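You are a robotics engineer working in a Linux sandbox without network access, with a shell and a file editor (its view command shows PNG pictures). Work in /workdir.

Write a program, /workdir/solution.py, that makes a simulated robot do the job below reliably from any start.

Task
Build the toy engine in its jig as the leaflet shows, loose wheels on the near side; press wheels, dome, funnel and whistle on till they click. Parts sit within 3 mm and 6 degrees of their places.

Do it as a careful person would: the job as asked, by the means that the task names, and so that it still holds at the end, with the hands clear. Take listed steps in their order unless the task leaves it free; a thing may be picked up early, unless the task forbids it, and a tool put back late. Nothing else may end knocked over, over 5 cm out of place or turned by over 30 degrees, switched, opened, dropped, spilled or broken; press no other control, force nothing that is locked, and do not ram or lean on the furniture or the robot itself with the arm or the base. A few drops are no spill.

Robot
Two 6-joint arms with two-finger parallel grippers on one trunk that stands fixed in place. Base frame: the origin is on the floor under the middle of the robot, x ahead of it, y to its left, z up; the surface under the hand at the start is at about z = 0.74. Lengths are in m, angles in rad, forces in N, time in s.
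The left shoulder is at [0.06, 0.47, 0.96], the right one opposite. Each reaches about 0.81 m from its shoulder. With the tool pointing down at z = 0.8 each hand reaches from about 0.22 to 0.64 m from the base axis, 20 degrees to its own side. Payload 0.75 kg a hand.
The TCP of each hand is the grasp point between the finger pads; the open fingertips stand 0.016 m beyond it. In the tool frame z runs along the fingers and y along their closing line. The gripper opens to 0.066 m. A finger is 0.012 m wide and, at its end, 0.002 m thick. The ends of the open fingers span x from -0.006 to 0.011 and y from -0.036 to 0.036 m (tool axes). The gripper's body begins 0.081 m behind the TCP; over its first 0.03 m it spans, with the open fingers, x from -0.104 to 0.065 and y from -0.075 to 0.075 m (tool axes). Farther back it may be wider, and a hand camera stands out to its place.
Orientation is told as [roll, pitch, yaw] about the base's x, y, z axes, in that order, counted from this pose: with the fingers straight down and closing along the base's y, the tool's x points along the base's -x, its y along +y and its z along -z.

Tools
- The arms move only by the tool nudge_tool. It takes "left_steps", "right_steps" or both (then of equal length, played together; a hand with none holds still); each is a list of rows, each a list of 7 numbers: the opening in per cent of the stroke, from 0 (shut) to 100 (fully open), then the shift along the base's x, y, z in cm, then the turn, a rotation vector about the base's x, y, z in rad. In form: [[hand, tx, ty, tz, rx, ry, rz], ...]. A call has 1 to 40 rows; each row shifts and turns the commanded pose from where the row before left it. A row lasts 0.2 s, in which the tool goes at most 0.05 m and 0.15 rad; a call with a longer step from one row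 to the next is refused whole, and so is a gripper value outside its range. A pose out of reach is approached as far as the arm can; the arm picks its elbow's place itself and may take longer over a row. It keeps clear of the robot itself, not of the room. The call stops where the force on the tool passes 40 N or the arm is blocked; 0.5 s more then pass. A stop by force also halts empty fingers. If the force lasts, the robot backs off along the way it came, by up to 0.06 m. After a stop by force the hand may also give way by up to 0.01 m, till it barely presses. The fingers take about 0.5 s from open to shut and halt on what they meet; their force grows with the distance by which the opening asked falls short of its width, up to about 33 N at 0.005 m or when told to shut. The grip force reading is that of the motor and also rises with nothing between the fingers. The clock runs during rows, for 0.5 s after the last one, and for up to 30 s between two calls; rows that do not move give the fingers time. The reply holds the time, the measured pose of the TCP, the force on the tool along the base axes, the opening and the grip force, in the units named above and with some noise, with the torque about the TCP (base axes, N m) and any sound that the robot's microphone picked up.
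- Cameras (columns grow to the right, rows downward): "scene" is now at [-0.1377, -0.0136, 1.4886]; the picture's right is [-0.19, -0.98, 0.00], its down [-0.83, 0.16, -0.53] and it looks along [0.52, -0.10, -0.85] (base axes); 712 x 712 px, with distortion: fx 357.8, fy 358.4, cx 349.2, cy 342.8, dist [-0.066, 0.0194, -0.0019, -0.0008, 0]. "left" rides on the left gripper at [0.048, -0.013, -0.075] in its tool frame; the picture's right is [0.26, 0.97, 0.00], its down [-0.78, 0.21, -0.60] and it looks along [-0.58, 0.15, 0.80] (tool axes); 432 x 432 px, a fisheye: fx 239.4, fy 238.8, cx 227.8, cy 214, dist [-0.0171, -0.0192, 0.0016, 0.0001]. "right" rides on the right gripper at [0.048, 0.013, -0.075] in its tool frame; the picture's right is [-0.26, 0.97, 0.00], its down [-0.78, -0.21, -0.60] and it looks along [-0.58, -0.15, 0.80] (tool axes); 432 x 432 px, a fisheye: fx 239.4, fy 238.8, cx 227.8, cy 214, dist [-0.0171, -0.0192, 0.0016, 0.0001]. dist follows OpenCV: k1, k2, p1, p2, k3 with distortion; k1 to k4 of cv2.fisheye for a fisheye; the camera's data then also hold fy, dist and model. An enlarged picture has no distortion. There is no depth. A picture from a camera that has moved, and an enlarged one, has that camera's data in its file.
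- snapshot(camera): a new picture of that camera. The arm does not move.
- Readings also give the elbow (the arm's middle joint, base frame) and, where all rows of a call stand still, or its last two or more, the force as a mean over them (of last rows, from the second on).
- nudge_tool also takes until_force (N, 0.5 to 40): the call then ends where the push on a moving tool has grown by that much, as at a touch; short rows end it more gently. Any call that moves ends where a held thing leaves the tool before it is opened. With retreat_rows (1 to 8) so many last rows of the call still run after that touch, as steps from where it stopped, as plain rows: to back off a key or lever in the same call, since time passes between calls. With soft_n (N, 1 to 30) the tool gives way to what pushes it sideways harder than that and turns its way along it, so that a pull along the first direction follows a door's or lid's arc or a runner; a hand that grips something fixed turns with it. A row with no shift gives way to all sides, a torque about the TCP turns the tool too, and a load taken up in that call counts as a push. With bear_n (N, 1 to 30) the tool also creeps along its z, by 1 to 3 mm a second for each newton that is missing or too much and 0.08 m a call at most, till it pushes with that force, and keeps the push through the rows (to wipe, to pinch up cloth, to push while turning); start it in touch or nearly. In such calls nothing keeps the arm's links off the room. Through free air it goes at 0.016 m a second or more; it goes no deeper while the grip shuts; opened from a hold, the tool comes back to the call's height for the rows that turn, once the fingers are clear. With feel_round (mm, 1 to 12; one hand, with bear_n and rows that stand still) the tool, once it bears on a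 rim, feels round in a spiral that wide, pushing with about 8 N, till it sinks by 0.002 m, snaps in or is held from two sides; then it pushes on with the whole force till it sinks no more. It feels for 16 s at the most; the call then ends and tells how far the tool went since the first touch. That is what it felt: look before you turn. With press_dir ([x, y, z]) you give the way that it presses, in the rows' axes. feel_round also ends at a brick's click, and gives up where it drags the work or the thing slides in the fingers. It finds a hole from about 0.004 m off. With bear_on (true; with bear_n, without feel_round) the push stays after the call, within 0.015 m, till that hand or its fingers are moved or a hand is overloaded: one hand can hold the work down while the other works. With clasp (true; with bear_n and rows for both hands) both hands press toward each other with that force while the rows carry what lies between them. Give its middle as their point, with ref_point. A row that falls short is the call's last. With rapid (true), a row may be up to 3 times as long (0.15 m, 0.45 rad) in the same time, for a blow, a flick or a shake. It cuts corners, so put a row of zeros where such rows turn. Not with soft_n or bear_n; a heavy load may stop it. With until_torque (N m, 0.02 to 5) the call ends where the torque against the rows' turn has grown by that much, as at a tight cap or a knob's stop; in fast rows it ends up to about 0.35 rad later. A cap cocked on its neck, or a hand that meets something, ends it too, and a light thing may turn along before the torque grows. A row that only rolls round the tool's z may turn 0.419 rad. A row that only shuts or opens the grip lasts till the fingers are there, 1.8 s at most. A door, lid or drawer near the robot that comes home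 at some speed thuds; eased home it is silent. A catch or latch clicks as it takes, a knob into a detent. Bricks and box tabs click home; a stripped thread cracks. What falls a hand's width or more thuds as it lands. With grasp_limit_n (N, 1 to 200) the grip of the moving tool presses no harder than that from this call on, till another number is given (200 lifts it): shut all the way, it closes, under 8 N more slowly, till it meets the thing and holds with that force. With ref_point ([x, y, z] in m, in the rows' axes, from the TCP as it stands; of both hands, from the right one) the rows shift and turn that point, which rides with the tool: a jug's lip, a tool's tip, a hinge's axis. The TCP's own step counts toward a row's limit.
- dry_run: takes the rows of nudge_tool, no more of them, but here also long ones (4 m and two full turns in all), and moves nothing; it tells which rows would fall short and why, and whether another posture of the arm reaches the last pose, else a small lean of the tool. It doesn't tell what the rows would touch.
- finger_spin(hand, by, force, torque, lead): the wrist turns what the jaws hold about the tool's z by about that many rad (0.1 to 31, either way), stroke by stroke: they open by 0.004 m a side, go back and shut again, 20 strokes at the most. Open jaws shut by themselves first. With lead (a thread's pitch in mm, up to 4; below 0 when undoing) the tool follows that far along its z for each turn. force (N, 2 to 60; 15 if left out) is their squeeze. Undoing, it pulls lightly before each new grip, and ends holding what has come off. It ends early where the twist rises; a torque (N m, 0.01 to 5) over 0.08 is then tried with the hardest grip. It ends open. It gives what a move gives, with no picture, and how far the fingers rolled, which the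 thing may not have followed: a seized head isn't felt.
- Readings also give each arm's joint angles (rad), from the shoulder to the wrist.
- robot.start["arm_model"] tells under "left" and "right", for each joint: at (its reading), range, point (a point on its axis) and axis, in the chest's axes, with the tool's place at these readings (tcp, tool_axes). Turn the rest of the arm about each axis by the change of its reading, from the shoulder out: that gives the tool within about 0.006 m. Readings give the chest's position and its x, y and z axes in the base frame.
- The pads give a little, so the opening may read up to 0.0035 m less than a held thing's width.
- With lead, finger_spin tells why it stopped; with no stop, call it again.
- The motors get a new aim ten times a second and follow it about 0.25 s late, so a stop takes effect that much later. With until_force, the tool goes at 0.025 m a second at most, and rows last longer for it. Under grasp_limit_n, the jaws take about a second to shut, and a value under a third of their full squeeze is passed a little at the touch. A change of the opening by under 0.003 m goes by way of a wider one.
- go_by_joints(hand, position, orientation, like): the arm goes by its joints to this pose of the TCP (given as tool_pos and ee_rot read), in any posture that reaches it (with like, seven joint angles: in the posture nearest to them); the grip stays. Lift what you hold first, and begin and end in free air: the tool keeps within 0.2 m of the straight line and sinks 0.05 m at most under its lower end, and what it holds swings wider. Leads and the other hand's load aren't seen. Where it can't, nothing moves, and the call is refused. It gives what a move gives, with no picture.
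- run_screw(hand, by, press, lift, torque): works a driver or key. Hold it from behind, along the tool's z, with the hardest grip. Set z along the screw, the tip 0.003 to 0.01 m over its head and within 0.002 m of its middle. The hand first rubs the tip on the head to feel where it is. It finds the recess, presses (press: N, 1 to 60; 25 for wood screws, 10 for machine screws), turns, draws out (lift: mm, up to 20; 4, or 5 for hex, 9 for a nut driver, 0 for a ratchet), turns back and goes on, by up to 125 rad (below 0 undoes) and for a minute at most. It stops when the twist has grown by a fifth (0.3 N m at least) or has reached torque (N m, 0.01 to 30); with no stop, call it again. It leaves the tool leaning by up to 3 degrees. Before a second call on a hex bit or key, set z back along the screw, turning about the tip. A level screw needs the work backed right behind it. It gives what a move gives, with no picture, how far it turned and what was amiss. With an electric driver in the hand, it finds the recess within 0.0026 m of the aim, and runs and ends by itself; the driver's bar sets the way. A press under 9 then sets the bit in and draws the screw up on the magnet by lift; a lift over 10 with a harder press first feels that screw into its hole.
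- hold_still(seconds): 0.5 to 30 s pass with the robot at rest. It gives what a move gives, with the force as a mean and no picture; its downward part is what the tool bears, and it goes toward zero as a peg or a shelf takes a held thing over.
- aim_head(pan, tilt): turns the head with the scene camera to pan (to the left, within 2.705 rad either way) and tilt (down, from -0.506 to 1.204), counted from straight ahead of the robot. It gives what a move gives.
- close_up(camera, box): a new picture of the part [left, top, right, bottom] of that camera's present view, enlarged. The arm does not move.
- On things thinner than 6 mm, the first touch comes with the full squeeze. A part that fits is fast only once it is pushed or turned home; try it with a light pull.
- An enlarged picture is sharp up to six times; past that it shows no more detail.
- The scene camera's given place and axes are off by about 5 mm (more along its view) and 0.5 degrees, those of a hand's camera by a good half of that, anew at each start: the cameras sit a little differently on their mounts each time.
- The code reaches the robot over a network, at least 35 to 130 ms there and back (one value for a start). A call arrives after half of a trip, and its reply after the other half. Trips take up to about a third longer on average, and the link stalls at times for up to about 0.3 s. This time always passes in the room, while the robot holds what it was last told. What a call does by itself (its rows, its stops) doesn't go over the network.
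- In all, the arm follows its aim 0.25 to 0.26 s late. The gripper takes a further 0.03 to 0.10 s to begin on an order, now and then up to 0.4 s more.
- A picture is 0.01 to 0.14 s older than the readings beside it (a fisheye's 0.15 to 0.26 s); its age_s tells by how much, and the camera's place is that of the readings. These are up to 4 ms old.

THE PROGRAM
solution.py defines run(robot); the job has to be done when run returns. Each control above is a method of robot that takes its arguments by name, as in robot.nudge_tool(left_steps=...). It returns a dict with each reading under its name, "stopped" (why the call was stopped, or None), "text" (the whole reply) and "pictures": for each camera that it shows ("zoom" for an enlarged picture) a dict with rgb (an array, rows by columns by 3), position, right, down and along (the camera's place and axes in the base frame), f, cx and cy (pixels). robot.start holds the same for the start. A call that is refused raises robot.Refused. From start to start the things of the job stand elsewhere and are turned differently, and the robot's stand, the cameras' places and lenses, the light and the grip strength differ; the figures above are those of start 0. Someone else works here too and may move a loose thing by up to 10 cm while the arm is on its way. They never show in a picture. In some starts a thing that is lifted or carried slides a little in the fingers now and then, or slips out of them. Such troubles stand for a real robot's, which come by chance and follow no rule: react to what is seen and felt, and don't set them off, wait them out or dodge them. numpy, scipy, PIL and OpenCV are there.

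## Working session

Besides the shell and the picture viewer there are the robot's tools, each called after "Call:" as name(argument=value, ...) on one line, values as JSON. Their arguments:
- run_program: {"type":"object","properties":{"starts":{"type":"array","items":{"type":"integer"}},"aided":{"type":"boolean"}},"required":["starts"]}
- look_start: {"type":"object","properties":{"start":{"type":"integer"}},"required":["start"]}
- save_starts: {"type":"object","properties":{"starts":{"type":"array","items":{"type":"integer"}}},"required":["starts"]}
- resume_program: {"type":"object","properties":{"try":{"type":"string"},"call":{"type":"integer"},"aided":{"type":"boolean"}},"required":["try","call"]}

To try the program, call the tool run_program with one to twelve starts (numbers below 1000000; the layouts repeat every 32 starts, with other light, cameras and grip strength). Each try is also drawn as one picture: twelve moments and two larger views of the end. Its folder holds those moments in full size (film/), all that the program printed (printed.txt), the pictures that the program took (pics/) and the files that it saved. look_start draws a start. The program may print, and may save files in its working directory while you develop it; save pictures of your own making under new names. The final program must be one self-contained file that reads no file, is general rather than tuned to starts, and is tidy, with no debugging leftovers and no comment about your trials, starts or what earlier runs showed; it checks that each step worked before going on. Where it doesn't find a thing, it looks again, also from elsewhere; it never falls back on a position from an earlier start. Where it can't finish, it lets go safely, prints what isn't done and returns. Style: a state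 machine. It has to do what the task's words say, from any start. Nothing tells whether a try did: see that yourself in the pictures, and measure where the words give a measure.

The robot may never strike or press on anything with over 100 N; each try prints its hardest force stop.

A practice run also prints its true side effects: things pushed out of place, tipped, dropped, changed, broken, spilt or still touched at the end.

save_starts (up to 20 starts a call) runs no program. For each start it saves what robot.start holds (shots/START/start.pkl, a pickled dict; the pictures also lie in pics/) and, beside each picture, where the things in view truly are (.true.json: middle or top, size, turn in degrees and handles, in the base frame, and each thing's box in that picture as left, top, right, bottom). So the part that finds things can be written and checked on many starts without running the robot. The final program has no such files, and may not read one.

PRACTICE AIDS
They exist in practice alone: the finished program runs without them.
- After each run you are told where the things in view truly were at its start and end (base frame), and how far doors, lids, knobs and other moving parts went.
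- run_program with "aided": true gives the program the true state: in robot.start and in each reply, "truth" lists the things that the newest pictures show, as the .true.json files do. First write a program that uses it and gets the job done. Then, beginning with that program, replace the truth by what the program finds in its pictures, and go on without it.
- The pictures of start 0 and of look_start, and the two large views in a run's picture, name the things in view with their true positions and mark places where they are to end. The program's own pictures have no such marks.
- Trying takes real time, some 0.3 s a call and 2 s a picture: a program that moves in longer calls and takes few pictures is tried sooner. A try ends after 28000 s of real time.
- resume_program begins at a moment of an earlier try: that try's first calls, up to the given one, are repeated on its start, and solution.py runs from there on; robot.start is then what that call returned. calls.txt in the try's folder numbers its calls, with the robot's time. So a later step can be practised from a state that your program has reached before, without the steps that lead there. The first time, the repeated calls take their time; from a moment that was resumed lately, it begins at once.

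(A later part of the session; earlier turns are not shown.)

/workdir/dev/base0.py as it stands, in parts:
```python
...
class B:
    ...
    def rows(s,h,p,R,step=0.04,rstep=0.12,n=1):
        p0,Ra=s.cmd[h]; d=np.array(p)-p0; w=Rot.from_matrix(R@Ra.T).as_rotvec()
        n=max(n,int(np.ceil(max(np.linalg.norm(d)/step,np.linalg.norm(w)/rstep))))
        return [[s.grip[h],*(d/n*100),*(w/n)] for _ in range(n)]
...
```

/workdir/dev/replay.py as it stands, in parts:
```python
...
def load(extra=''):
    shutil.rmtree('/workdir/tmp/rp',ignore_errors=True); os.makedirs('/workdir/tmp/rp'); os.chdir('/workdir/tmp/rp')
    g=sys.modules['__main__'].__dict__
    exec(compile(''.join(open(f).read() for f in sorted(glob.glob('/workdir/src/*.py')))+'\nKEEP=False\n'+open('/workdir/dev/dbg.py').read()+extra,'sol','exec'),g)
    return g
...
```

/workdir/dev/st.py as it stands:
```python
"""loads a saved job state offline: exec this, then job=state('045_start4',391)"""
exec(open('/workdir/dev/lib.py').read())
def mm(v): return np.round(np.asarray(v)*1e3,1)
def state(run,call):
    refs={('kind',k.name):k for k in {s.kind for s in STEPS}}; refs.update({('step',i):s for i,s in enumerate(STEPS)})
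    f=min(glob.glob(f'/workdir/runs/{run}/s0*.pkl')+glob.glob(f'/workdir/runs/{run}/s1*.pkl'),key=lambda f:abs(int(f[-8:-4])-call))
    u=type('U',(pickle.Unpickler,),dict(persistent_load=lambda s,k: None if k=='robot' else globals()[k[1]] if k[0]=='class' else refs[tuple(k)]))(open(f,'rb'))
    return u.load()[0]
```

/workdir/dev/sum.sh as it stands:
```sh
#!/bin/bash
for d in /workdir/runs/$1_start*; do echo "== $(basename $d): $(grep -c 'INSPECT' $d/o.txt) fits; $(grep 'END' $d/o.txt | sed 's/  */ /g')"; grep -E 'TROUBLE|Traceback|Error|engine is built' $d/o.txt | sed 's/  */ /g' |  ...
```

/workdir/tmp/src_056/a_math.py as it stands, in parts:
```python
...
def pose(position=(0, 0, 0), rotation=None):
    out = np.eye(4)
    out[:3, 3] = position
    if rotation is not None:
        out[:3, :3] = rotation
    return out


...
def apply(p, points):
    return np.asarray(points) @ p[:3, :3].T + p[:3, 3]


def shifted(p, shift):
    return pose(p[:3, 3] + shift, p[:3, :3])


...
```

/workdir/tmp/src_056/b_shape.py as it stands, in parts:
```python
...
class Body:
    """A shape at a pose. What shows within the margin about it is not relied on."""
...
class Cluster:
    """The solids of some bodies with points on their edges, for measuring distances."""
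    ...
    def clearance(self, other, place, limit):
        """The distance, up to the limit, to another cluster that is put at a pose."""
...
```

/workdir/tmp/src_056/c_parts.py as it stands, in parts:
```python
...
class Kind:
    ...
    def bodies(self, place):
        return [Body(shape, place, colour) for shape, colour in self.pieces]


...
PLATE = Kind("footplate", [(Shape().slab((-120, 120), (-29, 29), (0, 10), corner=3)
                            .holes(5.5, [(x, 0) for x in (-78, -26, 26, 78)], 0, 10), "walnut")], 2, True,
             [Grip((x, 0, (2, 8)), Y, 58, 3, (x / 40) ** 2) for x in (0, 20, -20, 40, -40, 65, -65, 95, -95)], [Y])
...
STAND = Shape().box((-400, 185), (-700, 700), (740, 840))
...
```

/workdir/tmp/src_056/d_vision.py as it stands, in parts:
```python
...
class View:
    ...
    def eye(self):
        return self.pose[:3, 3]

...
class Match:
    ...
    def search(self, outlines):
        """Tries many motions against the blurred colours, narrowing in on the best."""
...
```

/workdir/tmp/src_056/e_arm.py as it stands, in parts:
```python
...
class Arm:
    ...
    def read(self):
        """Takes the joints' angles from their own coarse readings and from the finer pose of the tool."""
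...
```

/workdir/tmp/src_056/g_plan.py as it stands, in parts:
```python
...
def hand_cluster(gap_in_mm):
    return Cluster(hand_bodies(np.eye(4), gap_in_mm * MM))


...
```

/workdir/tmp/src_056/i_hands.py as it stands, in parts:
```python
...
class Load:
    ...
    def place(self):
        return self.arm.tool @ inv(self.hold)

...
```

Call:
run_program(starts=[31], aided=true)

```text
start 31: the program ran to its end; ended at 19 s after 112 calls; force stops 0; side effects: none; picture: runs/057_start31/film.png
truly, at the start (base frame, m): wheeled axle middle [0.545, 0.025, 0.773], turned 129.0 degrees; walnut keeper middle [0.584, 0.256, 0.749], turned -39.0 degrees; wheeled axle middle [0.485, 0.244, 0.773], turned -42.0 degrees; walnut keeper middle [0.32, 0.063, 0.749], turned -99.0 degrees; wheeled axle middle [0.513, 0.396, 0.773], turned -118.0 degrees; walnut keeper middle [0.25, 0.385, 0.749], turned -158.0 degrees; yellow buffer beam middle [0.63, 0.026, 0.75], turned -172.0 degrees; yellow buffer beam middle [0.266, -0.001, 0.75], turned 61.0 degrees; walnut footplate middle [0.251, -0.167, 0.745], turned -86.0 degrees; green boiler middle [0.486, -0.458, 0.762], turned -91.0 degrees; black smokebox middle [0.33, -0.43, 0.762], turned 128.0 degrees; blue cab middle [0.629, -0.175, 0.773], turned -135.0 degrees; white cab roof middle [0.358, -0.06, 0.745], turned -12.0 degrees; loose red wheel middle [0.369, 0.131, 0.746], turned 50.0 degrees; loose red wheel middle [0.326, 0.228, 0.746], turned -53.0 degrees; loose red wheel middle [0.371, 0.331, 0.746], turned -17.0 degrees
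truly, at the end (base frame, m): wheeled axle middle [0.545, 0.025, 0.773], turned 129.0 degrees; walnut keeper middle [0.584, 0.256, 0.749], turned -39.0 degrees; wheeled axle middle [0.485, 0.244, 0.773], turned -42.0 degrees; walnut keeper middle [0.32, 0.063, 0.749], turned -99.0 degrees; wheeled axle middle [0.513, 0.396, 0.773], turned -118.0 degrees; walnut keeper middle [0.25, 0.385, 0.749], turned -158.0 degrees; yellow buffer beam middle [0.63, 0.026, 0.75], turned -172.0 degrees; yellow buffer beam middle [0.266, -0.001, 0.75], turned 61.0 degrees; walnut footplate middle [0.251, -0.167, 0.745], turned -86.0 degrees; green boiler middle [0.486, -0.458, 0.762], turned -91.0 degrees; black smokebox middle [0.33, -0.43, 0.762], turned 128.0 degrees; blue cab middle [0.629, -0.175, 0.773], turned -135.0 degrees; white cab roof middle [0.358, -0.06, 0.745], turned -12.0 degrees; loose red wheel middle [0.369, 0.131, 0.746], turned 50.0 degrees; loose red wheel middle [0.326, 0.228, 0.746], turned -53.0 degrees; loose red wheel middle [0.371, 0.331, 0.746], turned -17.0 degrees
left hand would fall short: row 9 (row 9: the arm would meet the robot's body; short by 0.122 m and 0.0 rad; no clear posture reaches the last pose from here)
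```

```bash
cd /workdir; cat > tmp/q.py <<'E'
exec(open('/workdir/dev/st.py').read())
import re
D=pickle.load(open('/workdir/runs/057_start31/probe.pkl','rb')); rows=[]
hc=hand_cluster(66); pts0=np.concatenate(hc.clouds)
for h,end,r in D:
    m=re.search(r"row 9: the arm would meet the robot's body; short by ([\d.]+) m",r)
    if not m or 'row 8' in r:
        p=apply(end,pts0); rows.append((9,'%s free/other z %.2f minx %.3f minx(z<.84) %.3f %s'%(h[0],end[2,3],p[:,0].min(),np.r_[p[p[:,2]<.84,0],9].min(),r[:60]))); continue
    stop=shifted(end,X*float(m.group(1))); p=apply(stop,pts0)
    mins=[np.r_[p[(p[:,2]>a)&(p[:,2]<b),0],9].min() for a,b in ((.7,.76),(.76,.78),(.78,.8),(.8,.82),(.82,.84),(.84,.86),(.86,.88))]
    st=Cluster([Body(STAND,np.eye(4))])
    rows.append((st.clearance(hc,stop,.1),'%s y %.2f z %.2f room %5.1f '%(h[0],stop[1,3],stop[2,3],st.clearance(hc,stop,.1)*1e3)+' '.join('%4.0f'%(v*1e3) if v<1 else '   -' for v in mins)))
for _,s in sorted(rows)[:85]: print(s)
print(len(rows),sum(r[0]==9 for r in rows))
E
python3 tmp/q.py
```

```text
r y -0.56 z 0.75 room -40.0  246  223  143  141  153  170  191
l y 0.59 z 0.75 room -23.8  193  176  163  160  159  142  137
l y 0.55 z 0.75 room -20.4  189  174  167  165  163  172  181
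l y 0.32 z 0.78 room -16.8  229  225  220  177  141  137  139
r y -0.58 z 0.75 room -16.7  196  178  178  168  169  176  210
l y 0.07 z 0.75 room -14.8  202  199  188  173  170  174  193
l y 0.20 z 0.76 room -13.9  168  173  182  184  181  191  182
l y 0.52 z 0.76 room -13.8  234  206  190  175  171  173  193
r y -0.04 z 0.76 room -13.5  223  212  201  172  170  182  180
r y -0.22 z 0.85 room -13.5    -    -    -  186  156  160  159
l y 0.01 z 0.75 room -13.2  170  173  180  192  191  170  148
r y -0.41 z 0.75 room -12.7  182  182  182  179  169  174  189
r y -0.01 z 0.78 room -12.6  234  217  196  188  166  162  184
l y 0.17 z 0.75 room -12.3  220  196  177  173  172  184  182
r y -0.38 z 0.75 room -12.1  188  176  173  175  185  187  211
l y 0.18 z 0.78 room -11.6  247  221  196  177  169  176  179
r y -0.14 z 0.75 room -11.1  225  183  176  177  170  182  176
l y 0.15 z 0.78 room -10.8    -  206  194  179  174  167  165
l y 0.01 z 0.75 room -10.4  224  221  210  210  175  175  218
r y -0.04 z 0.78 room -10.3  214  200  184  176  143  141  146
l y 0.19 z 0.75 room -10.0  257  237  188  175  179  191  218
l y 0.50 z 0.75 room  -9.8  187  184  180  175  180  178  184
r y -0.06 z 0.75 room  -9.6  235  222  218  177  175  195  211
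l y 0.47 z 0.76 room  -9.6  191  186  180  177  175  169  173
l y 0.26 z 0.78 room  -9.5  229  213  198  186  174  172  187
r y -0.02 z 0.75 room  -9.3  212  184  176  193  190  176  164
l y 0.57 z 0.75 room  -9.2  189  185  180  177  176  174  174
r y -0.12 z 0.78 room  -9.1    -  200  192  180  173  166  166
l y 0.27 z 0.75 room  -9.1  226  206  197  181  176  183  196
r y -0.03 z 0.76 room  -9.0  219  205  192  186  176  172  177
l y 0.10 z 0.75 room  -8.9  205  196  186  180  176  177  215
r y -0.29 z 0.76 room  -8.9  290  249  202  183  176  188  214
l y 0.09 z 0.78 room  -8.7    -  195  187  179  174  163  164
l y 0.17 z 0.75 room  -8.7  212  200  191  178  175  175  210
r y -0.17 z 0.76 room  -8.6  186  183  180  178  176  173  176
r y -0.10 z 0.78 room  -8.6  258  226  207  182  176  198  191
r y -0.30 z 0.75 room  -8.4  204  196  183  177  174  174  178
r y -0.35 z 0.76 room  -8.0  219  203  194  179  175  176  210
r y -0.32 z 0.78 room  -8.0    -  311  284  188  177  186  200
r y -0.10 z 0.76 room  -8.0  198  191  185  177  178  114  106
l y 0.17 z 0.75 room  -7.7  196  180  177  190  175  156  140
l y 0.45 z 0.75 room  -7.6  205  198  188  183  177  176  182
r y -0.31 z 0.76 room  -7.6  200  192  186  180  177  117  108
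r y -0.36 z 0.76 room  -7.5  210  201  192  186  177  178  190
r y -0.04 z 0.75 room  -7.3  271  254  242  189  176  184  206
r y -0.00 z 0.81 room  -7.0    -    -  182  179  177  174  170
r y -0.44 z 0.75 room  -7.0  286  276  180  178  183  201  238
l y 0.34 z 0.85 room  -6.8    -    -    -  181  178  179  162
r y -0.18 z 0.78 room  -6.8  190  185  181  180  177  140  109
l y 0.54 z 0.78 room  -6.7    -  211  196  183  178  170  137
r y -0.11 z 0.75 room  -6.5  191  187  184  183  178  181  189
l y 0.50 z 0.76 room  -6.4  210  201  191  185  176  177  178
l y 0.35 z 0.78 room  -5.9  202  186  184  181  177  152  149
r y -0.20 z 0.78 room  -5.8    -  198  193  187  175  149  149
r y -0.17 z 0.78 room  -5.8    -  215  202  192  178  176  175
l y 0.29 z 0.81 room  -5.8    -    -  257  189  179  181  182
r y -0.12 z 0.81 room  -5.7    -    -  191  179  181  185  187
r y -0.11 z 0.75 room  -5.5  198  190  184  179  175  176  181
r y -0.32 z 0.85 room  -5.5    -    -    -    -  180  115  110
r y -0.14 z 0.85 room  -5.4    -    -    -    -  178  144  135
l y 0.29 z 0.85 room  -5.4    -    -    -    -  180  121  119
r y -0.56 z 0.81 room  -5.1    -    -  186  187  180  190  202
l y 0.31 z 0.81 room  -5.1    -    -  180  181  191  198  202
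l y 0.26 z 0.78 room  -5.0  249  186  184  181  179  178  176
l y 0.17 z 0.81 room  -5.0    -    -  193  185  178  171  165
l y 0.18 z 0.78 room  -4.9  193  183  180  189  198  202  191
l y 0.24 z 0.81 room  -4.8    -    -  196  186  177  169  166
l y 0.33 z 0.85 room  -4.8    -    -    -    -  177  164  153
r y -0.53 z 0.85 room  -4.6    -    -    -    -  180  179  174
r y -0.06 z 0.78 room  -4.5  299  275  253  243  174  160  168
r y -0.16 z 0.76 room  -4.4  182  185  182  183  168  161  168
l y 0.21 z 0.85 room  -4.0    -    -    -    -  176  152  131
r y -0.48 z 0.78 room  -3.8  326  306  289  198  178  173  189
l y 0.45 z 0.85 room  -3.1    -    -    -    -  182  174  166
l y 0.24 z 0.85 room  -2.7    -    -    -    -  179  172  166
r y -0.15 z 0.85 room  -2.6    -    -    -    -  176  170  164
r y -0.05 z 0.75 room  -1.7  200  190  183  184  184  103  101
r y -0.41 z 0.85 room  -1.6    -    -    -    -  178  170  163
l y 0.10 z 0.85 room  -0.7    -    -    -    -  175  166  161
l y 0.11 z 0.85 room  -0.6    -    -    -    -  177  163  146
l y 0.49 z 0.85 room   0.4    -    -    -    -  219  171  170
r y -0.46 z 0.85 room   1.4    -    -    -    -  239  171  165
l y 0.41 z 0.81 room   1.4    -  212  213  189  187  172  160
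r y -0.48 z 0.85 room   3.2    -    -    -    -  249  180  171
r y -0.38 z 0.76 room   3.9  198  191  189  194  211  186  163
110 11
```

```bash
cd /workdir; for s in 35 38; do echo == $s; grep -B14 -A3 "holds the right" runs/056_start$s/o.txt | sed 's/  */ /g; s/\[ /[/g' | cut -c1-200; done
```

```text
== 35
 754 AX #532 32/0/89 32/0/88 33/0/89 ['pinch', 'squeeze', 'set_gap']
 754 gap 58.4 -> 64.6
 754 T gap 64.6 [29.1 53.9 -31.6 31.8] [(-3, 773, 88), (-30, 774, 88)]
 754 squeeze True
 755 AX #533 33/0/90 32/1/90 33/0/90 ['pinch', 'pinch', 'bear']
 755 T [0. 0. 0.] [23.5 56.4 -31.7 36.4] [(-3, 774, 90), (-30, 774, 90)]
 757 AX #534 33/0/90 32/0/90 33/0/90 ['pinch', 'pinch', 'set_gap']
 757 gap 66.0 -> 65.9
 757 T gap 65.9 [30.3 59.2 -31.5 36.1] [(-3, 773, 90), (-30, 773, 90)]
 758 PINCH () the wheel at +0 mm True [(-3, 773, 90), (-30, 773, 90)]
 758 PRESS call 535 real 795
 758 T before flush [(-2, 773, 90), (-32, 773, 90)]
 758 poke the axle at +52 mm None
 758 T after flush [(-2, 773, 90), (-32, 773, 90)]
 770 TROUBLE something holds the right hand up
 770 RECOVER call 538 real 801
 771 SURVEY call 539 real 802
 786 engine v133 0.81/172 [0.7 0.8 0.6]
== 38
 526 bore v75 0.57/131 hole 0.71 True True tip in wheel [0.9 -0.7 -2.7] in jig [-33.1 0.5 34.9]
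 528 bore v77 0.58/126 hole 0.70 True True tip in wheel [1.2 -0.4 -3.2] in jig [-33. 0.3 34.9]
 530 bore v79 0.68/151 hole 0.72 True True tip in wheel [0.5 -0.1 -2.5] in jig [-32.9 0.5 35. ]
 532 AX #373 79/1/87 80/2/84 79/1/88 ['fit', 'thread']
 532 TROUBLE the wheel at +0 mm has missed its axle
 532 RECOVER call 373 real 548
 533 AX #374 79/1/87 - 79/1/88 ['unload', 'withdraw', 'glide']
 543 held v80 0.97 n 70 0.97 [1.5 0.2 1.1 -6.3 -4.5 -3.2] gap 41.4
 548 adv False n 4 end -1.5 miss [-1.3 0.9 -1.8 3.4 3.6 -0.2] lag [0.8 -0.9 4.8]
 551 gap 66.0 -> 66.2
 553 locate wheel v81 1.00/67 True [1.4 -1.2 1.9 0. 0. 0. ]
 553 PUSH_BACK call 389 real 565
 553 T before flush []
 572 engine v82 0.87/104 [-0.1 -0. 0.6]
 574 TROUBLE something holds the right hand up
 574 RECOVER call 397 real 579
 574 SURVEY call 398 real 579
 587 engine v83 0.96/179 [-0.9 -0. 0.4]
```

```bash
cd /workdir; for s in 28 41; do echo == $s; grep -E -A400 "PLAN.*keeper at \+52" runs/056_start$s/o.txt | grep -E "PLAN|TRUE|TROUBLE|poke|PRESS|locate keeper|adv" | sed 's/  */ /g; s/\[ /[/g' | cut -c1-150 | awk '/PLAN.*beam/{exit} {print}' | grep -v "adv True" | head -60; done
```

```text
== 28
1276 PLAN s924 [the keeper at +52 mm] keeper at [229. 58.] right lean 24>24 w 39.6 cost 0.5+2.5 FIT 4s
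1289 locate keeper v200 0.94/45 True [-1.5 1.2 -2. -0. -0. -11.8]
1292 locate keeper v201 0.89/57 True [0.6 0.1 -0.5 0. 0. 1. ]
1320 adv False n 4 end 14.0 miss [-0.3 -1.9 -19.2 -12. 5.4 -2.4] lag [0.3 1.7 3.1]
1345 adv False n 6 end 14.0 miss [-2.1 -1.6 -19.2 -12.5 8.4 -1.9] lag [1.8 1.2 8.1]
1359 adv False n 4 end 14.0 miss [0.3 1.6 -14.6 -8.9 -3.8 2.5] lag [0.5 -0.4 4.2]
1360 AX #1005 31/0/90 31/0/90 31/0/90 ['fit', 'lower', 'advance']
1361 adv False n 2 end 9.5 miss [-2.4 1.3 -14.5 -15.5 -0.3 13.1] lag [3. -0.9 14.1]
1365 adv False n 3 end 9.5 miss [-3.7 1. -14.9 -19.6 5.3 15.9] lag [2.9 -0.7 9.4]
1369 adv False n 3 end 9.5 miss [-4.8 1. -15.1 -23.6 9.8 16.6] lag [3.5 -0.8 9.2]
1374 TRUE the keeper at +52 mm [(array([0., -6., 7.]), 20, -91.0)]
1375 locate keeper v206 0.88/49 False [0. 0. 0. 0. 0. 0.]
1375 locate keeper v206 0.89/52 True [1.8 0.1 10.8 0. 0. 0. ]
1375 PRESS call 1020 real 1254
1400 adv False n 7 end -5.0 miss [-0.2 -1.8 -5.3 -4. 6.1 -6.4] lag [0.2 1.7 6.7]
1400 poke the keeper at +52 mm ('right', 36, np.float64(5.3))
1403 PRESS call 1037 real 1272
1414 adv False n 3 end -5.0 miss [-0.9 -2.1 -5.5 -7.2 4.4 1.4] lag [0.2 1.4 5. ]
1414 poke the keeper at +52 mm ('right', 36, np.float64(5.5))
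1416 TROUBLE the keeper at +52 mm does not go home
1422 locate keeper v210 0.72/103 False [0. 0. 0. 0. 0. 0.]
1422 locate keeper v210 0.71/122 True [2. 0.3 17.2 0. 0. 0. ]
1432 PRESS call 1063 real 1307
1459 adv False n 9 end -5.0 miss [-0.7 -0.8 -5.4 -4.1 8.1 -2.6] lag [-0. 1.1 5.7]
1459 poke the keeper at +52 mm ('right', 36, np.float64(5.4))
1462 TROUBLE the keeper at +52 mm does not go home
1468 locate keeper v220 0.61/99 False [0. 0. 0. 0. 0. 0.]
1468 locate keeper v220 0.73/120 True [2.2 0.7 17.3 0. 0. 0. ]
1478 PRESS call 1096 real 1357
1504 adv False n 9 end -5.0 miss [-1.2 -1.7 -5.3 -6.6 7.6 -3.8] lag [1.3 1.2 6.7]
1504 poke the keeper at +52 mm ('right', 36, np.float64(5.3))
1507 TROUBLE the keeper at +52 mm does not go home
1513 locate keeper v230 0.96/99 True [0.5 0.5 2.1 0. 0. 0. ]
1522 PRESS call 1128 real 1402
1548 adv False n 6 end -5.0 miss [0.1 -0.8 -0.3 4.1 8.5 -0.8] lag [-0.2 0.9 5.7]
1548 poke the keeper at +52 mm ('right', 36, np.float64(0.3))
1551 PLAN s1145 [the keeper at +0 mm] keeper at [531. 103.] left lean 12>12 w 14.8 cost 0.1+0.1 to [291. -68.] 4s
1572 locate keeper v239 0.05/46 False [0. 0. 0. 0. 0. 0.]
1572 PLAN s1152 [the keeper at +0 mm] keeper at [540. 190.] left lean 0>0 w 14.8 cost 0.0+0.0 to [291. -18.] 4s
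1581 locate keeper v240 0.98/45 True [-0.1 0.1 1. -0. 0. -4. ]
1583 locate keeper v241 0.98/56 True [0.5 0.1 -0.6 -0. -0. 3.9]
1602 adv False n 4 end -1.5 miss [-0.7 -0.2 -1. -0.8 0.2 -1.7] lag [0.6 -0.9 4. ]
1607 locate keeper v243 0.93/53 True [-0.5 0.5 2. 0. 0. -10.5]
1607 PLAN s1181 [the keeper at +0 mm] keeper at [290. -17.] right lean 12>12 w 39.6 cost 0.1+0.9 FIT 2s
1626 locate keeper v244 1.00/44 True [-0. -0.8 0.2 -0. -0. 4.2]
1629 locate keeper v245 1.00/57 True [0.2 -0.3 -1.3 0. 0. -0.3]
1653 adv False n 3 end 14.0 miss [-1.2 -2. -18.7 -13.2 5.7 -7.8] lag [1.1 1.6 3.8]
1682 TRUE the keeper at +0 mm [(array([1., -6., -0.]), 0, -90.0)]
1683 locate keeper v250 0.95/52 True [0.5 0.9 4.5 0. 0. 0. ]
1683 PRESS call 1247 real 1534
1700 adv False n 6 end -5.0 miss [-1.2 -0.6 -0.7 0.9 5.7 -3. ] lag [1. 0.9 4.4]
1700 poke the keeper at +0 mm ('right', 36, np.float64(0.7))
1703 PLAN s1262 [the keeper at -52 mm] keeper at [478. 101.] left lean 0>0 w 14.8 cost 0.1+0.0 to [311. 82.] 2s
1723 locate keeper v252 0.99/43 True [0.2 0. -0.3 -0. 0. -9.2]
1726 locate keeper v253 0.99/58 True [0.1 -0. -0.2 -0. 0. -0.1]
1750 adv False n 4 end -1.5 miss [-0.1 0.6 -2. 5.4 4.4 -5.1] lag [0.5 -0. 5.1]
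1755 locate keeper v255 0.98/51 True [0. 0.5 2.3 -0. 0. -0.6]
1755 PLAN s1298 [the keeper at -52 mm] keeper at [311. 83.] right lean 12>12 w 39.6 cost 0.1+1.0 FIT 1s
1773 locate keeper v256 1.00/47 True [-1. -1.3 -1.1 0. 0. -4.9]
1776 locate keeper v257 0.99/62 True [0.6 0.4 -1.4 0. 0. 7.4]
== 41
 904 PLAN s733 [the keeper at +52 mm] keeper at [240. 104.] left lean 30>30 w 14.8 cost 0.6+2.6 FIT 2s
 922 locate keeper v136 0.95/44 True [1.2 1. 0.4 0. -0. -9.5]
 925 locate keeper v137 0.93/53 True [-0.2 -0.3 0.5 -0. -0. 10.6]
 954 adv False n 5 end 14.0 miss [-1.6 -0.8 -17.9 0.8 9. -1.9] lag [1.2 0.3 4.1]
 975 adv False n 5 end 14.0 miss [0.2 1.6 -17.5 4. 4.5 2.3] lag [-0. -1.4 6.9]
 982 AX #800 30/1/93 30/0/90 30/0/90 ['fit', 'lower', 'advance']
 982 AX #801 28/0/90 30/0/90 30/0/90 ['fit', 'lower', 'advance']
 984 AX #803 29/0/90 30/0/90 30/0/90 ['fit', 'lower', 'advance']
 987 AX #807 29/0/90 31/0/90 30/0/90 ['fit', 'lower', 'advance']
 988 AX #809 30/0/90 31/0/90 31/0/90 ['fit', 'lower', 'advance']
 989 adv False n 10 end 9.5 miss [-0.9 1.3 -10.2 4.1 8.8 10.1] lag [0.9 -1.3 9.7]
 992 AX #813 32/0/89 31/0/90 31/0/90 ['fit', 'lower', 'advance']
 992 adv False n 2 end 9.5 miss [-4.4 1.2 -12.3 7.2 10.3 7. ] lag [2.8 0.2 4.5]
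 996 TRUE the keeper at +52 mm [(array([-8., -12., -0.]), 0, -90.0)]
 997 locate keeper v142 0.96/49 True [1.2 -1. 2.7 0. 0. 0. ]
 997 PRESS call 818 real 917
1030 adv False n 6 end -5.0 miss [-0.5 -0.6 -0.6 0.1 9.7 -0.8] lag [0.3 0.7 6.3]
1030 poke the keeper at +52 mm ('right', 37, np.float64(0.6))
1032 PLAN s838 [the keeper at +0 mm] keeper at [465. 197.] left lean 0>0 w 39.6 cost 0.0+0.0 to [280. 86.] 4s
1053 locate keeper v144 0.89/47 True [-0.5 -2.9 0. -0. 0. -18.5]
1056 locate keeper v145 0.89/60 True [0.1 0.2 0.1 0. -0. -6.6]
1079 adv False n 4 end -1.5 miss [0.2 -0.3 -0.2 0.5 -1.2 -3. ] lag [-0. 0.5 1.9]
1084 locate keeper v147 0.91/60 True [-0. 1.1 0.6 -0. 0. 6. ]
1084 PLAN s876 [the keeper at +0 mm] keeper at [280. 87.] right lean 12>12 w 39.6 cost 0.1+1.0 FIT 3s
1103 locate keeper v148 1.00/47 True [0.7 -0.1 1. 0. 0. -1.9]
1106 locate keeper v149 0.98/57 True [-0.2 -0.1 -0.2 0. -0. -4.9]
1130 adv False n 4 end 14.0 miss [0.1 -1.9 -17.9 -9.9 0.9 8.2] lag [-0.3 2.1 4.2]
1150 adv False n 4 end 14.0 miss [0.6 -1.3 -17.7 -5. 1.1 -1.7] lag [-1. 1.4 5.1]
1164 adv False n 3 end 9.5 miss [3.4 -0.7 -12.1 -17. -17.4 14. ] lag [-1.9 0.4 9.4]
1168 adv False n 4 end 9.5 miss [2.4 -1.1 -11.2 -24.9 -13.2 16.4] lag [-1.6 1. 9.6]
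1171 adv False n 2 end 9.5 miss [2.5 -1. -11.4 -32.9 -18.4 24.7] lag [0.1 -0.4 3.2]
1175 TRUE the keeper at +0 mm [(array([-10., -11., 7.]), 22, 91.0)]
1176 locate keeper v154 0.64/27 False [0. 0. 0. 0. 0. 0.]
1176 locate keeper v154 0.68/25 True [-1.6 -2.4 13.6 0. 0. 0. ]
1176 PRESS call 964 real 1057
1194 adv False n 7 end -5.0 miss [-4.5 0.9 -7.1 -3.1 14. 0.8] lag [4.5 -1. 7. ]
1194 poke the keeper at +0 mm ('right', 37, np.float64(7.1))
1196 PRESS call 980 real 1073
1207 adv False n 3 end -5.0 miss [-7. 3.2 -5.5 -3.5 11.2 -0.3] lag [7.1 -3.2 8.1]
1207 poke the keeper at +0 mm ('right', 37, np.float64(5.5))
1210 TROUBLE the keeper at +0 mm does not go home
1215 locate keeper v158 0.62/114 True [-0.1 0.6 3.8 0. 0. 0. ]
1224 PRESS call 1007 real 1107
1245 adv False n 4 end -5.0 miss [-6.4 3.2 -6.1 1.2 10.7 2.9] lag [6.4 -3. 6.7]
1245 poke the keeper at +0 mm ('right', 37, np.float64(6.1))
1248 TROUBLE the keeper at +0 mm does not go home
1253 locate keeper v168 0.62/115 True [-0.4 0.8 2.5 0. 0. 0. ]
1262 PRESS call 1034 real 1147
1282 adv False n 3 end -5.0 miss [-3.4 1.1 -7.1 -0.1 10. -0.7] lag [3.7 -1.5 5.8]
1282 poke the keeper at +0 mm ('right', 37, np.float64(7.1))
1285 TROUBLE the keeper at +0 mm does not go home
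1290 locate keeper v178 0.62/116 True [-0.3 0.7 2.2 0. 0. 0. ]
1300 PRESS call 1060 real 1186
1319 adv False n 3 end -5.0 miss [-4.5 1. -6.9 -4.5 6.8 -0.2] lag [4.6 -1.2 5.1]
1319 poke the keeper at +0 mm ('right', 36, np.float64(6.9))
1322 TROUBLE the keeper at +0 mm does not go home
1327 locate keeper v188 0.63/115 True [-0.2 0.7 2.4 0. 0. 0. ]
1337 PRESS call 1086 real 1225
1357 adv False n 4 end -5.0 miss [-6.6 3.1 -5.7 1.6 11.8 -1.2] lag [6.7 -3. 7. ]
1357 poke the keeper at +0 mm ('right', 37, np.float64(5.7))
```

```bash
cd /workdir; cat > tmp/kp.py <<'E'
import glob,re
from collections import Counter
C=Counter()
for d in sorted(glob.glob('/workdir/runs/05[4-6]_start*')):
    L=open(d+'/o.txt').read().split(' PLAN ')
    for seg in L[1:]:
        h=seg.splitlines()[0]
        if h.split(']')[0].split('[')[1].startswith('the keeper') and 'FIT' in h and ' FIT call' in seg:
            f=seg.split(' FIT call')[1]; fit=f.split('INSPECT')[0]
            rim=len(re.findall(r'adv False n \d+ end 14',fit)); sl=re.findall(r'adv False n \d+ end 9.5 miss \[\s*(\S+)\s+(\S+)\s+(\S+)',fit)
            t=re.search(r'TRUE.*\]\), (\d+),',f); w=re.search(r' w (\S+)',h).group(1); ln=re.search(r'lean (\S+)',h).group(1)
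            C[w,'n']+=1; C[w,'rim']+=rim>0; C[w,'presses']+=' PRESS ' in f
            if sl or rim>1 or t and int(t.group(1))%180>2 or 'TROUBLE' in f: print(d[-11:],h.split()[-12:-11],w,ln,'rim',rim,'slide',[s[2] for s in sl],'tilt',t and t.group(1),'presses',f.count(' PRESS '),re.findall('TROUBLE (.*)',f)[:1])
print(C)
E
python3 tmp/kp.py
```

```text
/054_start0 ['at'] 39.6 30>30 rim 1 slide [] tilt None presses 0 ['something holds the right hand up']
/054_start0 ['at'] 39.6 24>24 rim 2 slide [] tilt 0 presses 1 []
054_start10 ['at'] 39.6 12>12 rim 1 slide ['-12.4'] tilt 0 presses 1 []
054_start11 ['at'] 39.6 12>12 rim 4 slide [] tilt 0 presses 1 []
054_start13 ['at'] 39.6 24>24 rim 0 slide [] tilt None presses 0 ['the keeper is not in the fingers as it was']
054_start15 ['['] 39.6 12>12 rim 8 slide [] tilt None presses 0 ['the keeper at -52 mm does not go in']
/054_start2 ['at'] 14.8 30>30 rim 0 slide [] tilt None presses 0 ['the keeper has slid too far in the fingers']
/054_start4 ['at'] 14.8 24>24 rim 2 slide ['-10.7', '-10.7'] tilt 0 presses 0 []
/054_start9 ['at'] 14.8 30>30 rim 0 slide ['-11.4', '-11.3'] tilt 0 presses 0 []
/054_start9 ['at'] 39.6 12>12 rim 0 slide [] tilt None presses 0 ['the keeper has slid too far in the fingers']
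055_start16 ['at'] 14.8 24>24 rim 1 slide ['-9.9', '-10.2'] tilt 0 presses 1 []
055_start17 ['at'] 39.6 12>12 rim 2 slide [] tilt 0 presses 1 []
055_start19 ['['] 39.6 24>24 rim 2 slide [] tilt 0 presses 1 []
055_start24 ['at'] 14.8 24>24 rim 1 slide ['-10.4', '-10.6'] tilt 0 presses 0 []
055_start25 ['at'] 39.6 24>24 rim 2 slide [] tilt 0 presses 0 []
055_start27 ['at'] 14.8 24>24 rim 1 slide ['-10.1', '-10.2'] tilt 0 presses 1 []
055_start27 ['at'] 39.6 30>30 rim 2 slide [] tilt 0 presses 1 []
056_start28 ['at'] 39.6 24>24 rim 3 slide ['-14.5', '-14.9', '-15.1'] tilt 20 presses 5 ['the keeper at +52 mm does not go home']
056_start31 ['at'] 39.6 12>12 rim 3 slide [] tilt 0 presses 1 []
056_start35 ['at'] 39.6 12>12 rim 2 slide [] tilt 0 presses 0 []
056_start38 ['at'] 14.8 24>24 rim 4 slide [] tilt 0 presses 0 []
056_start41 ['at'] 14.8 30>30 rim 2 slide ['-10.2', '-12.3'] tilt 0 presses 1 []
056_start41 ['at'] 39.6 12>12 rim 2 slide ['-12.1', '-11.2', '-11.4'] tilt 22 presses 8 ['the keeper at +0 mm does not go home']
056_start44 ['at'] 39.6 12>12 rim 3 slide [] tilt 6 presses 1 []
056_start57 ['at'] 14.8 24>24 rim 0 slide ['-10.7', '-10.8'] tilt 0 presses 1 []
Counter({('39.6', 'n'): 67, ('39.6', 'presses'): 48, ('39.6', 'rim'): 33, ('14.8', 'n'): 33, ('14.8', 'presses'): 18, ('14.8', 'rim'): 16})
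```

```bash
cd /workdir; for s in 57 40; do echo == $s; grep -E "PLAN|TROUBLE|survey" runs/056_start$s/o.txt | sed 's/  */ /g; s/\[ /[/g' | cut -c1-150 | head -36; done
```

```text
== 57
 8 survey missing [] fallen []
 312 survey missing [] fallen []
 312 PLAN s145 [the axle at +52 mm] buffer beam at [568. 66.] left lean 20>20 w 16.0 cost 2.9+0.9 to [262. -71.] 20s
 372 PLAN s182 [the axle at +52 mm] axle at [331. 236.] left lean 45>45 w 8.0 cost 1.0+1.2 FIT 14s
 386 PLAN s187 [the axle at +52 mm] axle at [412. 299.] left lean 45>45 w 8.0 cost 1.0+1.2 FIT 11s
 518 PLAN s315 [the axle at +0 mm] axle at [402. 238.] left lean 45>45 w 8.0 cost 1.0+1.2 FIT 2s
 583 PLAN s372 [the axle at -52 mm] axle at [611. 414.] left lean 54>39 w 8.0 cost 1.4+1.0 FIT 1s
 646 PLAN s422 [the wheel at +0 mm] whistle at [428. 28.] left lean 12>12 w 19.6 cost 0.1+0.1 to [542. 354.] 4s
 682 PLAN s448 [the wheel at +0 mm] wheel at [358. 480.] left lean 36>54 w 44.0 cost 0.6+2.0 FIT 3s
 744 PLAN s509 [the wheel at +52 mm] wheel at [502. 449.] left lean 36>55 w 44.0 cost 0.6+3.3 FIT 2s
 808 PLAN s566 [the wheel at -52 mm] footplate at [345. -106.] right lean 12>12 w 58.0 cost 0.1+0.2 to [662. -446.] 1s
 855 PLAN s594 [the wheel at -52 mm] wheel at [629. 299.] left lean 36>54 w 44.0 cost 0.7+3.9 FIT 1s
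1164 PLAN s811 [the keeper at +52 mm] keeper at [352. 399.] left lean 24>24 w 14.8 cost 0.4+2.3 FIT 5s
1218 PLAN s848 [the keeper at +0 mm] keeper at [400. 73.] left lean 24>24 w 14.8 cost 0.5+2.3 FIT 4s
1290 PLAN s912 [the keeper at -52 mm] keeper at [318. 142.] right lean 24>24 w 39.6 cost 0.7+1.3 FIT 1s
1348 PLAN s952 [the buffer beam at +110 mm] buffer beam at [336. 312.] left lean 30>30 w 58.0 cost 0.4+0.5 FIT 0s
1412 PLAN s1002 [the buffer beam at -110 mm] buffer beam at [262. -71.] right lean 0>0 w 58.0 cost 0.1+0.0 FIT 0s
1470 PLAN s1044 [the footplate at +0 mm] footplate at [663. -447.] right lean 24>24 w 58.0 cost 0.5+0.6 FIT 2s
1545 PLAN s1105 [the boiler at +0 mm] boiler at [589. -204.] right lean 24>24 w 50.0 cost 1.2+0.9 FIT 0s
1607 PLAN s1157 [the smokebox at -78 mm] smokebox at [474. -427.] right lean 12>12 w 50.0 cost 0.1+0.1 FIT 0s
1665 PLAN s1206 [the cab at +78 mm] cab at [456. -278.] right lean 0>0 w 52.0 cost 0.0+0.0 to [322. 29.] 1s
1700 PLAN s1233 [the cab at +78 mm] cab at [324. 30.] left lean 12>12 w 52.0 cost 0.1+0.2 FIT 0s
1777 TROUBLE there is no way to fit the roof at +78 mm
1785 survey missing [] fallen []
1797 TROUBLE there is no way to fit the roof at +78 mm
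1806 survey missing [] fallen []
1818 TROUBLE there is no way to fit the roof at +78 mm
1826 survey missing [] fallen []
1838 TROUBLE there is no way to fit the roof at +78 mm
1846 survey missing [] fallen []
1858 TROUBLE there is no way to fit the roof at +78 mm
1867 survey missing [] fallen []
1879 TROUBLE there is no way to fit the roof at +78 mm
1887 survey missing [] fallen []
1899 TROUBLE there is no way to fit the roof at +78 mm
1907 survey missing [] fallen []
== 40
 8 survey missing ['buffer beam'] fallen []
 339 survey missing [] fallen []
 339 PLAN s163 [the axle at +52 mm] axle at [253. 265.] left lean 45>45 w 8.0 cost 1.0+1.2 FIT 159s
 423 PLAN s214 [the axle at +0 mm] axle at [405. 194.] left lean 45>45 w 8.0 cost 1.0+1.2 FIT 2s
 562 TROUBLE there is no way to fit the axle at -52 mm
 585 survey missing [] fallen []
 657 TROUBLE there is no way to fit the axle at -52 mm
 679 survey missing [] fallen []
 752 TROUBLE there is no way to fit the axle at -52 mm
 774 survey missing [] fallen []
 847 TROUBLE there is no way to fit the axle at -52 mm
 867 survey missing [] fallen []
 940 TROUBLE there is no way to fit the axle at -52 mm
 962 survey missing [] fallen []
1034 TROUBLE there is no way to fit the axle at -52 mm
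1056 survey missing [] fallen []
1128 TROUBLE there is no way to fit the axle at -52 mm
1150 survey missing [] fallen []
1223 TROUBLE there is no way to fit the axle at -52 mm
1244 survey missing [] fallen []
1317 TROUBLE there is no way to fit the axle at -52 mm
```

```bash
cd /workdir; cat > dev/top.py <<'E'
def top(w,name,extra=()):
    S=1000; im=np.full((680,1300,3),(70,110,90),np.uint8); col=dict(red=(200,40,40),wood=(220,190,140),walnut=(110,70,40),yellow=(240,210,40),green=(40,170,60),black=(20,20,20),blue=(40,80,220),white=(240,240,240))
    def uv(p): return np.c_[650-p[:,1]*S,680-(p[:,0]-.16)*S]
    for b in sorted(w.bodies(),key=lambda b:b.pose[2,3]):
        for c in b.shape.corners:
            h=cv2.convexHull(uv(apply(b.pose,c)).astype(np.int32)); cv2.fillConvexPoly(im,h,col[b.colour]); cv2.polylines(im,[h],True,(0,0,0))
    for b in extra:
        for c in b.shape.corners: cv2.polylines(im,[cv2.convexHull(uv(apply(b.pose,c)).astype(np.int32))],True,(255,0,255))
    cv2.imwrite(name,im[...,::-1])
E
cat > tmp/q.py <<'E'
exec(open('/workdir/dev/st.py').read()); exec(open('/workdir/dev/top.py').read())
for r,c in (('056_start57',0),('056_start40',0),('056_start33',0)):
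    top(state(r,c).world,f'/workdir/tmp/top_{r[-2:]}.png')
im=[cv2.imread(f'/workdir/tmp/top_{k}.png')[:560,200:1100] for k in (57,40,33)]
cv2.imwrite('/workdir/tmp/top.png',cv2.resize(np.vstack(im),None,fx=.8,fy=.8,interpolation=cv2.INTER_AREA))
E
python3 tmp/q.py
```

```text
(no output)
```

View /workdir/tmp/top.png

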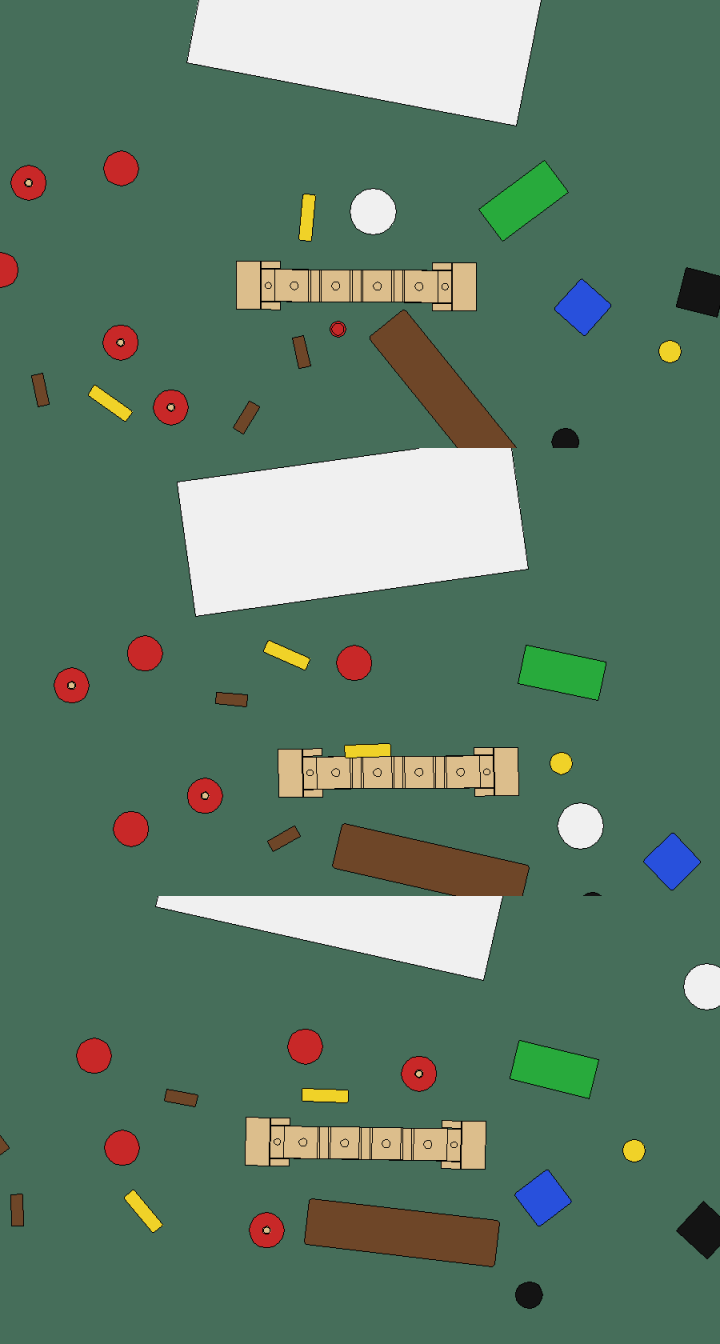

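```bash
cd /workdir; for r in 056_start40 056_start57 054_start8 055_start25; do echo == $r; sed -n '/VERIFY/,/PLAN/p' runs/$r/o.txt | sed 's/  */ /g; s/\[ /[/g' | cut -c1-150 | grep -v engine | head -22; done; cat > tmp/q.py <<'E'
exec(open('/workdir/dev/st.py').read()); exec(open('/workdir/dev/top.py').read())
import glob
ims=[]
for r in ('056_start40','056_start57'):
    for f in sorted(glob.glob(f'/workdir/runs/{r}/s0*.pkl'))[:8]:
        j=state(r,int(f[-8:-4])); p=j.plan
        if p and p.raked and not p.raked.pushed and not p.raked.relays:
            print(f,p.raked.kind.name,mm(p.raked.middle),mm(p.stroke),p.put.arm.hand,mm(p.put.place[:3,3]),p.put.place[:3,0].round(2),mm(j.world.jig[:3,3]))
            top(j.world,'/workdir/tmp/t.png',PLATE.bodies(p.put.place)+PLATE.bodies(shifted(p.put.place,p.stroke))); ims.append(cv2.imread('/workdir/tmp/t.png')[130:500,300:1000])
            j=state(r,163 if r[-1]=='0' else 145); top(j.world,'/workdir/tmp/t.png'); ims.append(cv2.imread('/workdir/tmp/t.png')[130:500,300:1000]); break
cv2.imwrite('/workdir/tmp/top.png',np.vstack([np.hstack(ims[:2]),np.hstack(ims[2:])]))
E
python3 tmp/q.py
```

```text
== 056_start40
 204 VERIFY call 100 real 409
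 250 locate buffer beam v30 0.82/100 True [0.8 0.8 0.8 -0. 0. 4.2]
 250 examine buffer beam True
 250 PICK call 107 real 431
 270 locate footplate v31 1.00/192 True [-1.6 0. 0.4 0. -0. 0.4]
 273 locate footplate v32 1.00/199 True [-0.1 0. 0.1 -0. -0. 1.2]
 274 settle n 0 [-0.6 0.7 0. 0.6 3.5 6.7]
 276 settle n 2 [-0.8 0.8 0.5 -1.6 -0.9 -5. ]
 278 gap 0.0 -> 57.4
 279 RAKE call 122 real 447
 290 held v33 0.98 n 195 0.98 [0.6 0.1 0.2 -4.4 0.1 1.8] gap 57.4
 294 settle n 3 [0.9 -1.3 0.5 -4.2 -4.5 3.2]
 311 held v34 0.99 n 192 0.99 [0.7 0.1 -0.1 -5.7 -0.5 1.4] gap 57.4
 316 adv False n 5 end -1.5 miss [-1. -0.3 -0.7 -0.2 2. 0.5] lag [1.8 0.5 5.7]
 319 gap 66.0 -> 66.0
 321 locate footplate v35 1.00/195 True [1.6 0.2 0.5 0. 0. -3.6]
 321 SURVEY call 149 real 486
 330 locate buffer beam v37 0.98/115 True [-14.9 6.3 -1.1 0. -0. -331.3]
 330 examine buffer beam True
 339 survey missing [] fallen []
 339 PLAN s163 [the axle at +52 mm] axle at [253. 265.] left lean 45>45 w 8.0 cost 1.0+1.2 FIT 159s
== 056_start57
 180 VERIFY call 81 real 430
 215 locate roof v25 0.90/144 True [-2.1 -0.6 -0.7 0. 0. 0. ]
 215 examine roof True
 215 PICK call 86 real 448
 237 locate footplate v26 1.00/184 True [0.8 0.9 1.2 0. -0. -8. ]
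 240 locate footplate v27 0.99/191 True [-0. -0.1 0.1 0. 0. 0.1]
 241 settle n 0 [0.3 0.8 -0.6 -7.8 4. 2.2]
 244 settle n 3 [-0.4 -0.6 0.4 -5.1 -0.1 -0.1]
 245 gap 0.0 -> 57.3
 247 RAKE call 103 real 465
 260 held v28 0.66 0.66 0.64 n 183 0.66 [0. 0. 0. 0. 0. 0.] gap 57.3
 266 settle n 4 [-1.3 1.7 1.4 8.3 5.7 -1. ]
 283 held v29 0.97 n 187 0.97 [0.4 0.1 0.1 -0.1 5.2 -1.2] gap 57.3
 288 adv False n 4 end -1.5 miss [-1.7 -1.9 -1.1 -8.8 7.7 2.8] lag [1.5 1.6 4. ]
 292 gap 66.0 -> 66.1
 292 #128 nudge_tool right hand out of reach, approached as far as the arm can: row 1 (row 1: the arm can't take that pose from this posture; short by
 294 locate footplate v30 0.98/205 True [2.7 2.2 1.4 0. -0. -4.8]
 294 SURVEY call 130 real 507
 301 locate roof v32 0.83/159 True [-3.7 -2.2 -1. 0. 0. 0. ]
 301 examine roof True
 312 survey missing [] fallen []
 312 PLAN s145 [the axle at +52 mm] buffer beam at [568. 66.] left lean 20>20 w 16.0 cost 2.9+0.9 to [262. -71.] 20s
== 054_start8
 203 VERIFY call 97 real 247
 249 locate buffer beam v30 0.95/90 True [0.2 0.9 0.6 0. 0. 4.2]
 249 examine buffer beam True
 249 PICK call 104 real 268
 260 locate footplate v31 1.00/126 True [-1.7 0.8 -0. -0. -0. 1. ]
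 262 locate footplate v32 0.99/154 True [0.1 -0.1 0.2 -0. 0. -0.6]
 264 settle n 0 [1.3 0.4 0.1 -7.7 0.1 2.9]
 268 settle n 6 [0.4 -0.8 1.3 -5.7 -9.5 -2.6]
 270 gap 0.0 -> 57.5
 271 RAKE call 121 real 283
 285 held v33 0.78 0.78 0.78 n 176 0.78 [-0.4 -0.3 -0.6 -0.7 6.1 3.2] gap 57.5
 288 settle n 1 [0.6 0.8 -0.2 -1.9 1.4 -0.6]
 306 #133 nudge_tool stopped in row 8 (left hand): the held thing left the tool; the commanded pose is now the measured one
 306 TROUBLE the left arm was stopped: stopped in row 8 (left hand): the held thing left the tool; the commanded pose is now the measured one
 306 RECOVER call 133 real 311
 306 SURVEY call 133 real 311
 315 survey missing [] fallen []
 315 PLAN s142 [the axle at +52 mm] axle at [255. 260.] left lean 45>45 w 8.0 cost 1.0+1.2 FIT 2s
== 055_start25
 171 VERIFY call 79 real 296
 206 locate roof v25 0.93/146 True [-1.5 0.2 -0.5 0. 0. 0. ]
 206 examine roof True
 206 PICK call 84 real 312
 222 locate footplate v26 0.99/139 True [-0.5 -0.7 0.7 0. 0. 2.1]
 225 locate footplate v27 0.99/156 True [-0.2 -0. 0.2 0. 0. 0.9]
 226 settle n 0 [0.2 0.8 0. 2.4 -0.4 3.7]
 226 settle n 1 [-0.2 -0.2 0.1 2.3 0.4 2. ]
 228 gap 0.0 -> 57.5
 229 RAKE call 98 real 327
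 241 held v28 0.88 n 155 0.88 [-2.1 0. 0.5 -0.2 -3. -1. ] gap 57.5
 245 settle n 3 [0.6 -0.9 0.3 3.8 -1.2 -9.4]
 260 held v29 0.93 n 155 0.93 [-2.2 0.1 0.4 -2. -3.2 -0.9] gap 57.5
 265 adv False n 4 end -1.5 miss [0.5 -0. -0.5 -3.4 4.6 0.1] lag [-0.6 -0. 3.6]
 269 gap 66.0 -> 66.0
 271 locate footplate v30 0.99/157 True [-0.6 -0.1 0.7 0. 0. -0.3]
 271 SURVEY call 124 real 364
 281 locate roof v32 0.88/143 True [-4.4 -2.5 -0.2 0. 0. 0. ]
 281 examine roof True
 289 survey missing [] fallen []
 289 PLAN s138 [the axle at +52 mm] roof at [603. -23.] right lean 37>37 w 58.0 cost 2.4+0.9 to [267. 174.] 3s
 355 VERIFY call 173 real 460
/workdir/runs/056_start40/s0107.pkl buffer beam [462.   -9.  750.6] [  21.  -102.9    0. ] right [486.3  47.4 864. ] [0. 0. 1.] [434.5 -48.  740. ]
/workdir/runs/056_start57/s0086.pkl roof [573.2 -17.  744.3] [39.1 38.6  0. ] right [574.6 -17.1 856.8] [0.24 0.24 0.94] [482.4   4.2 740. ]
```

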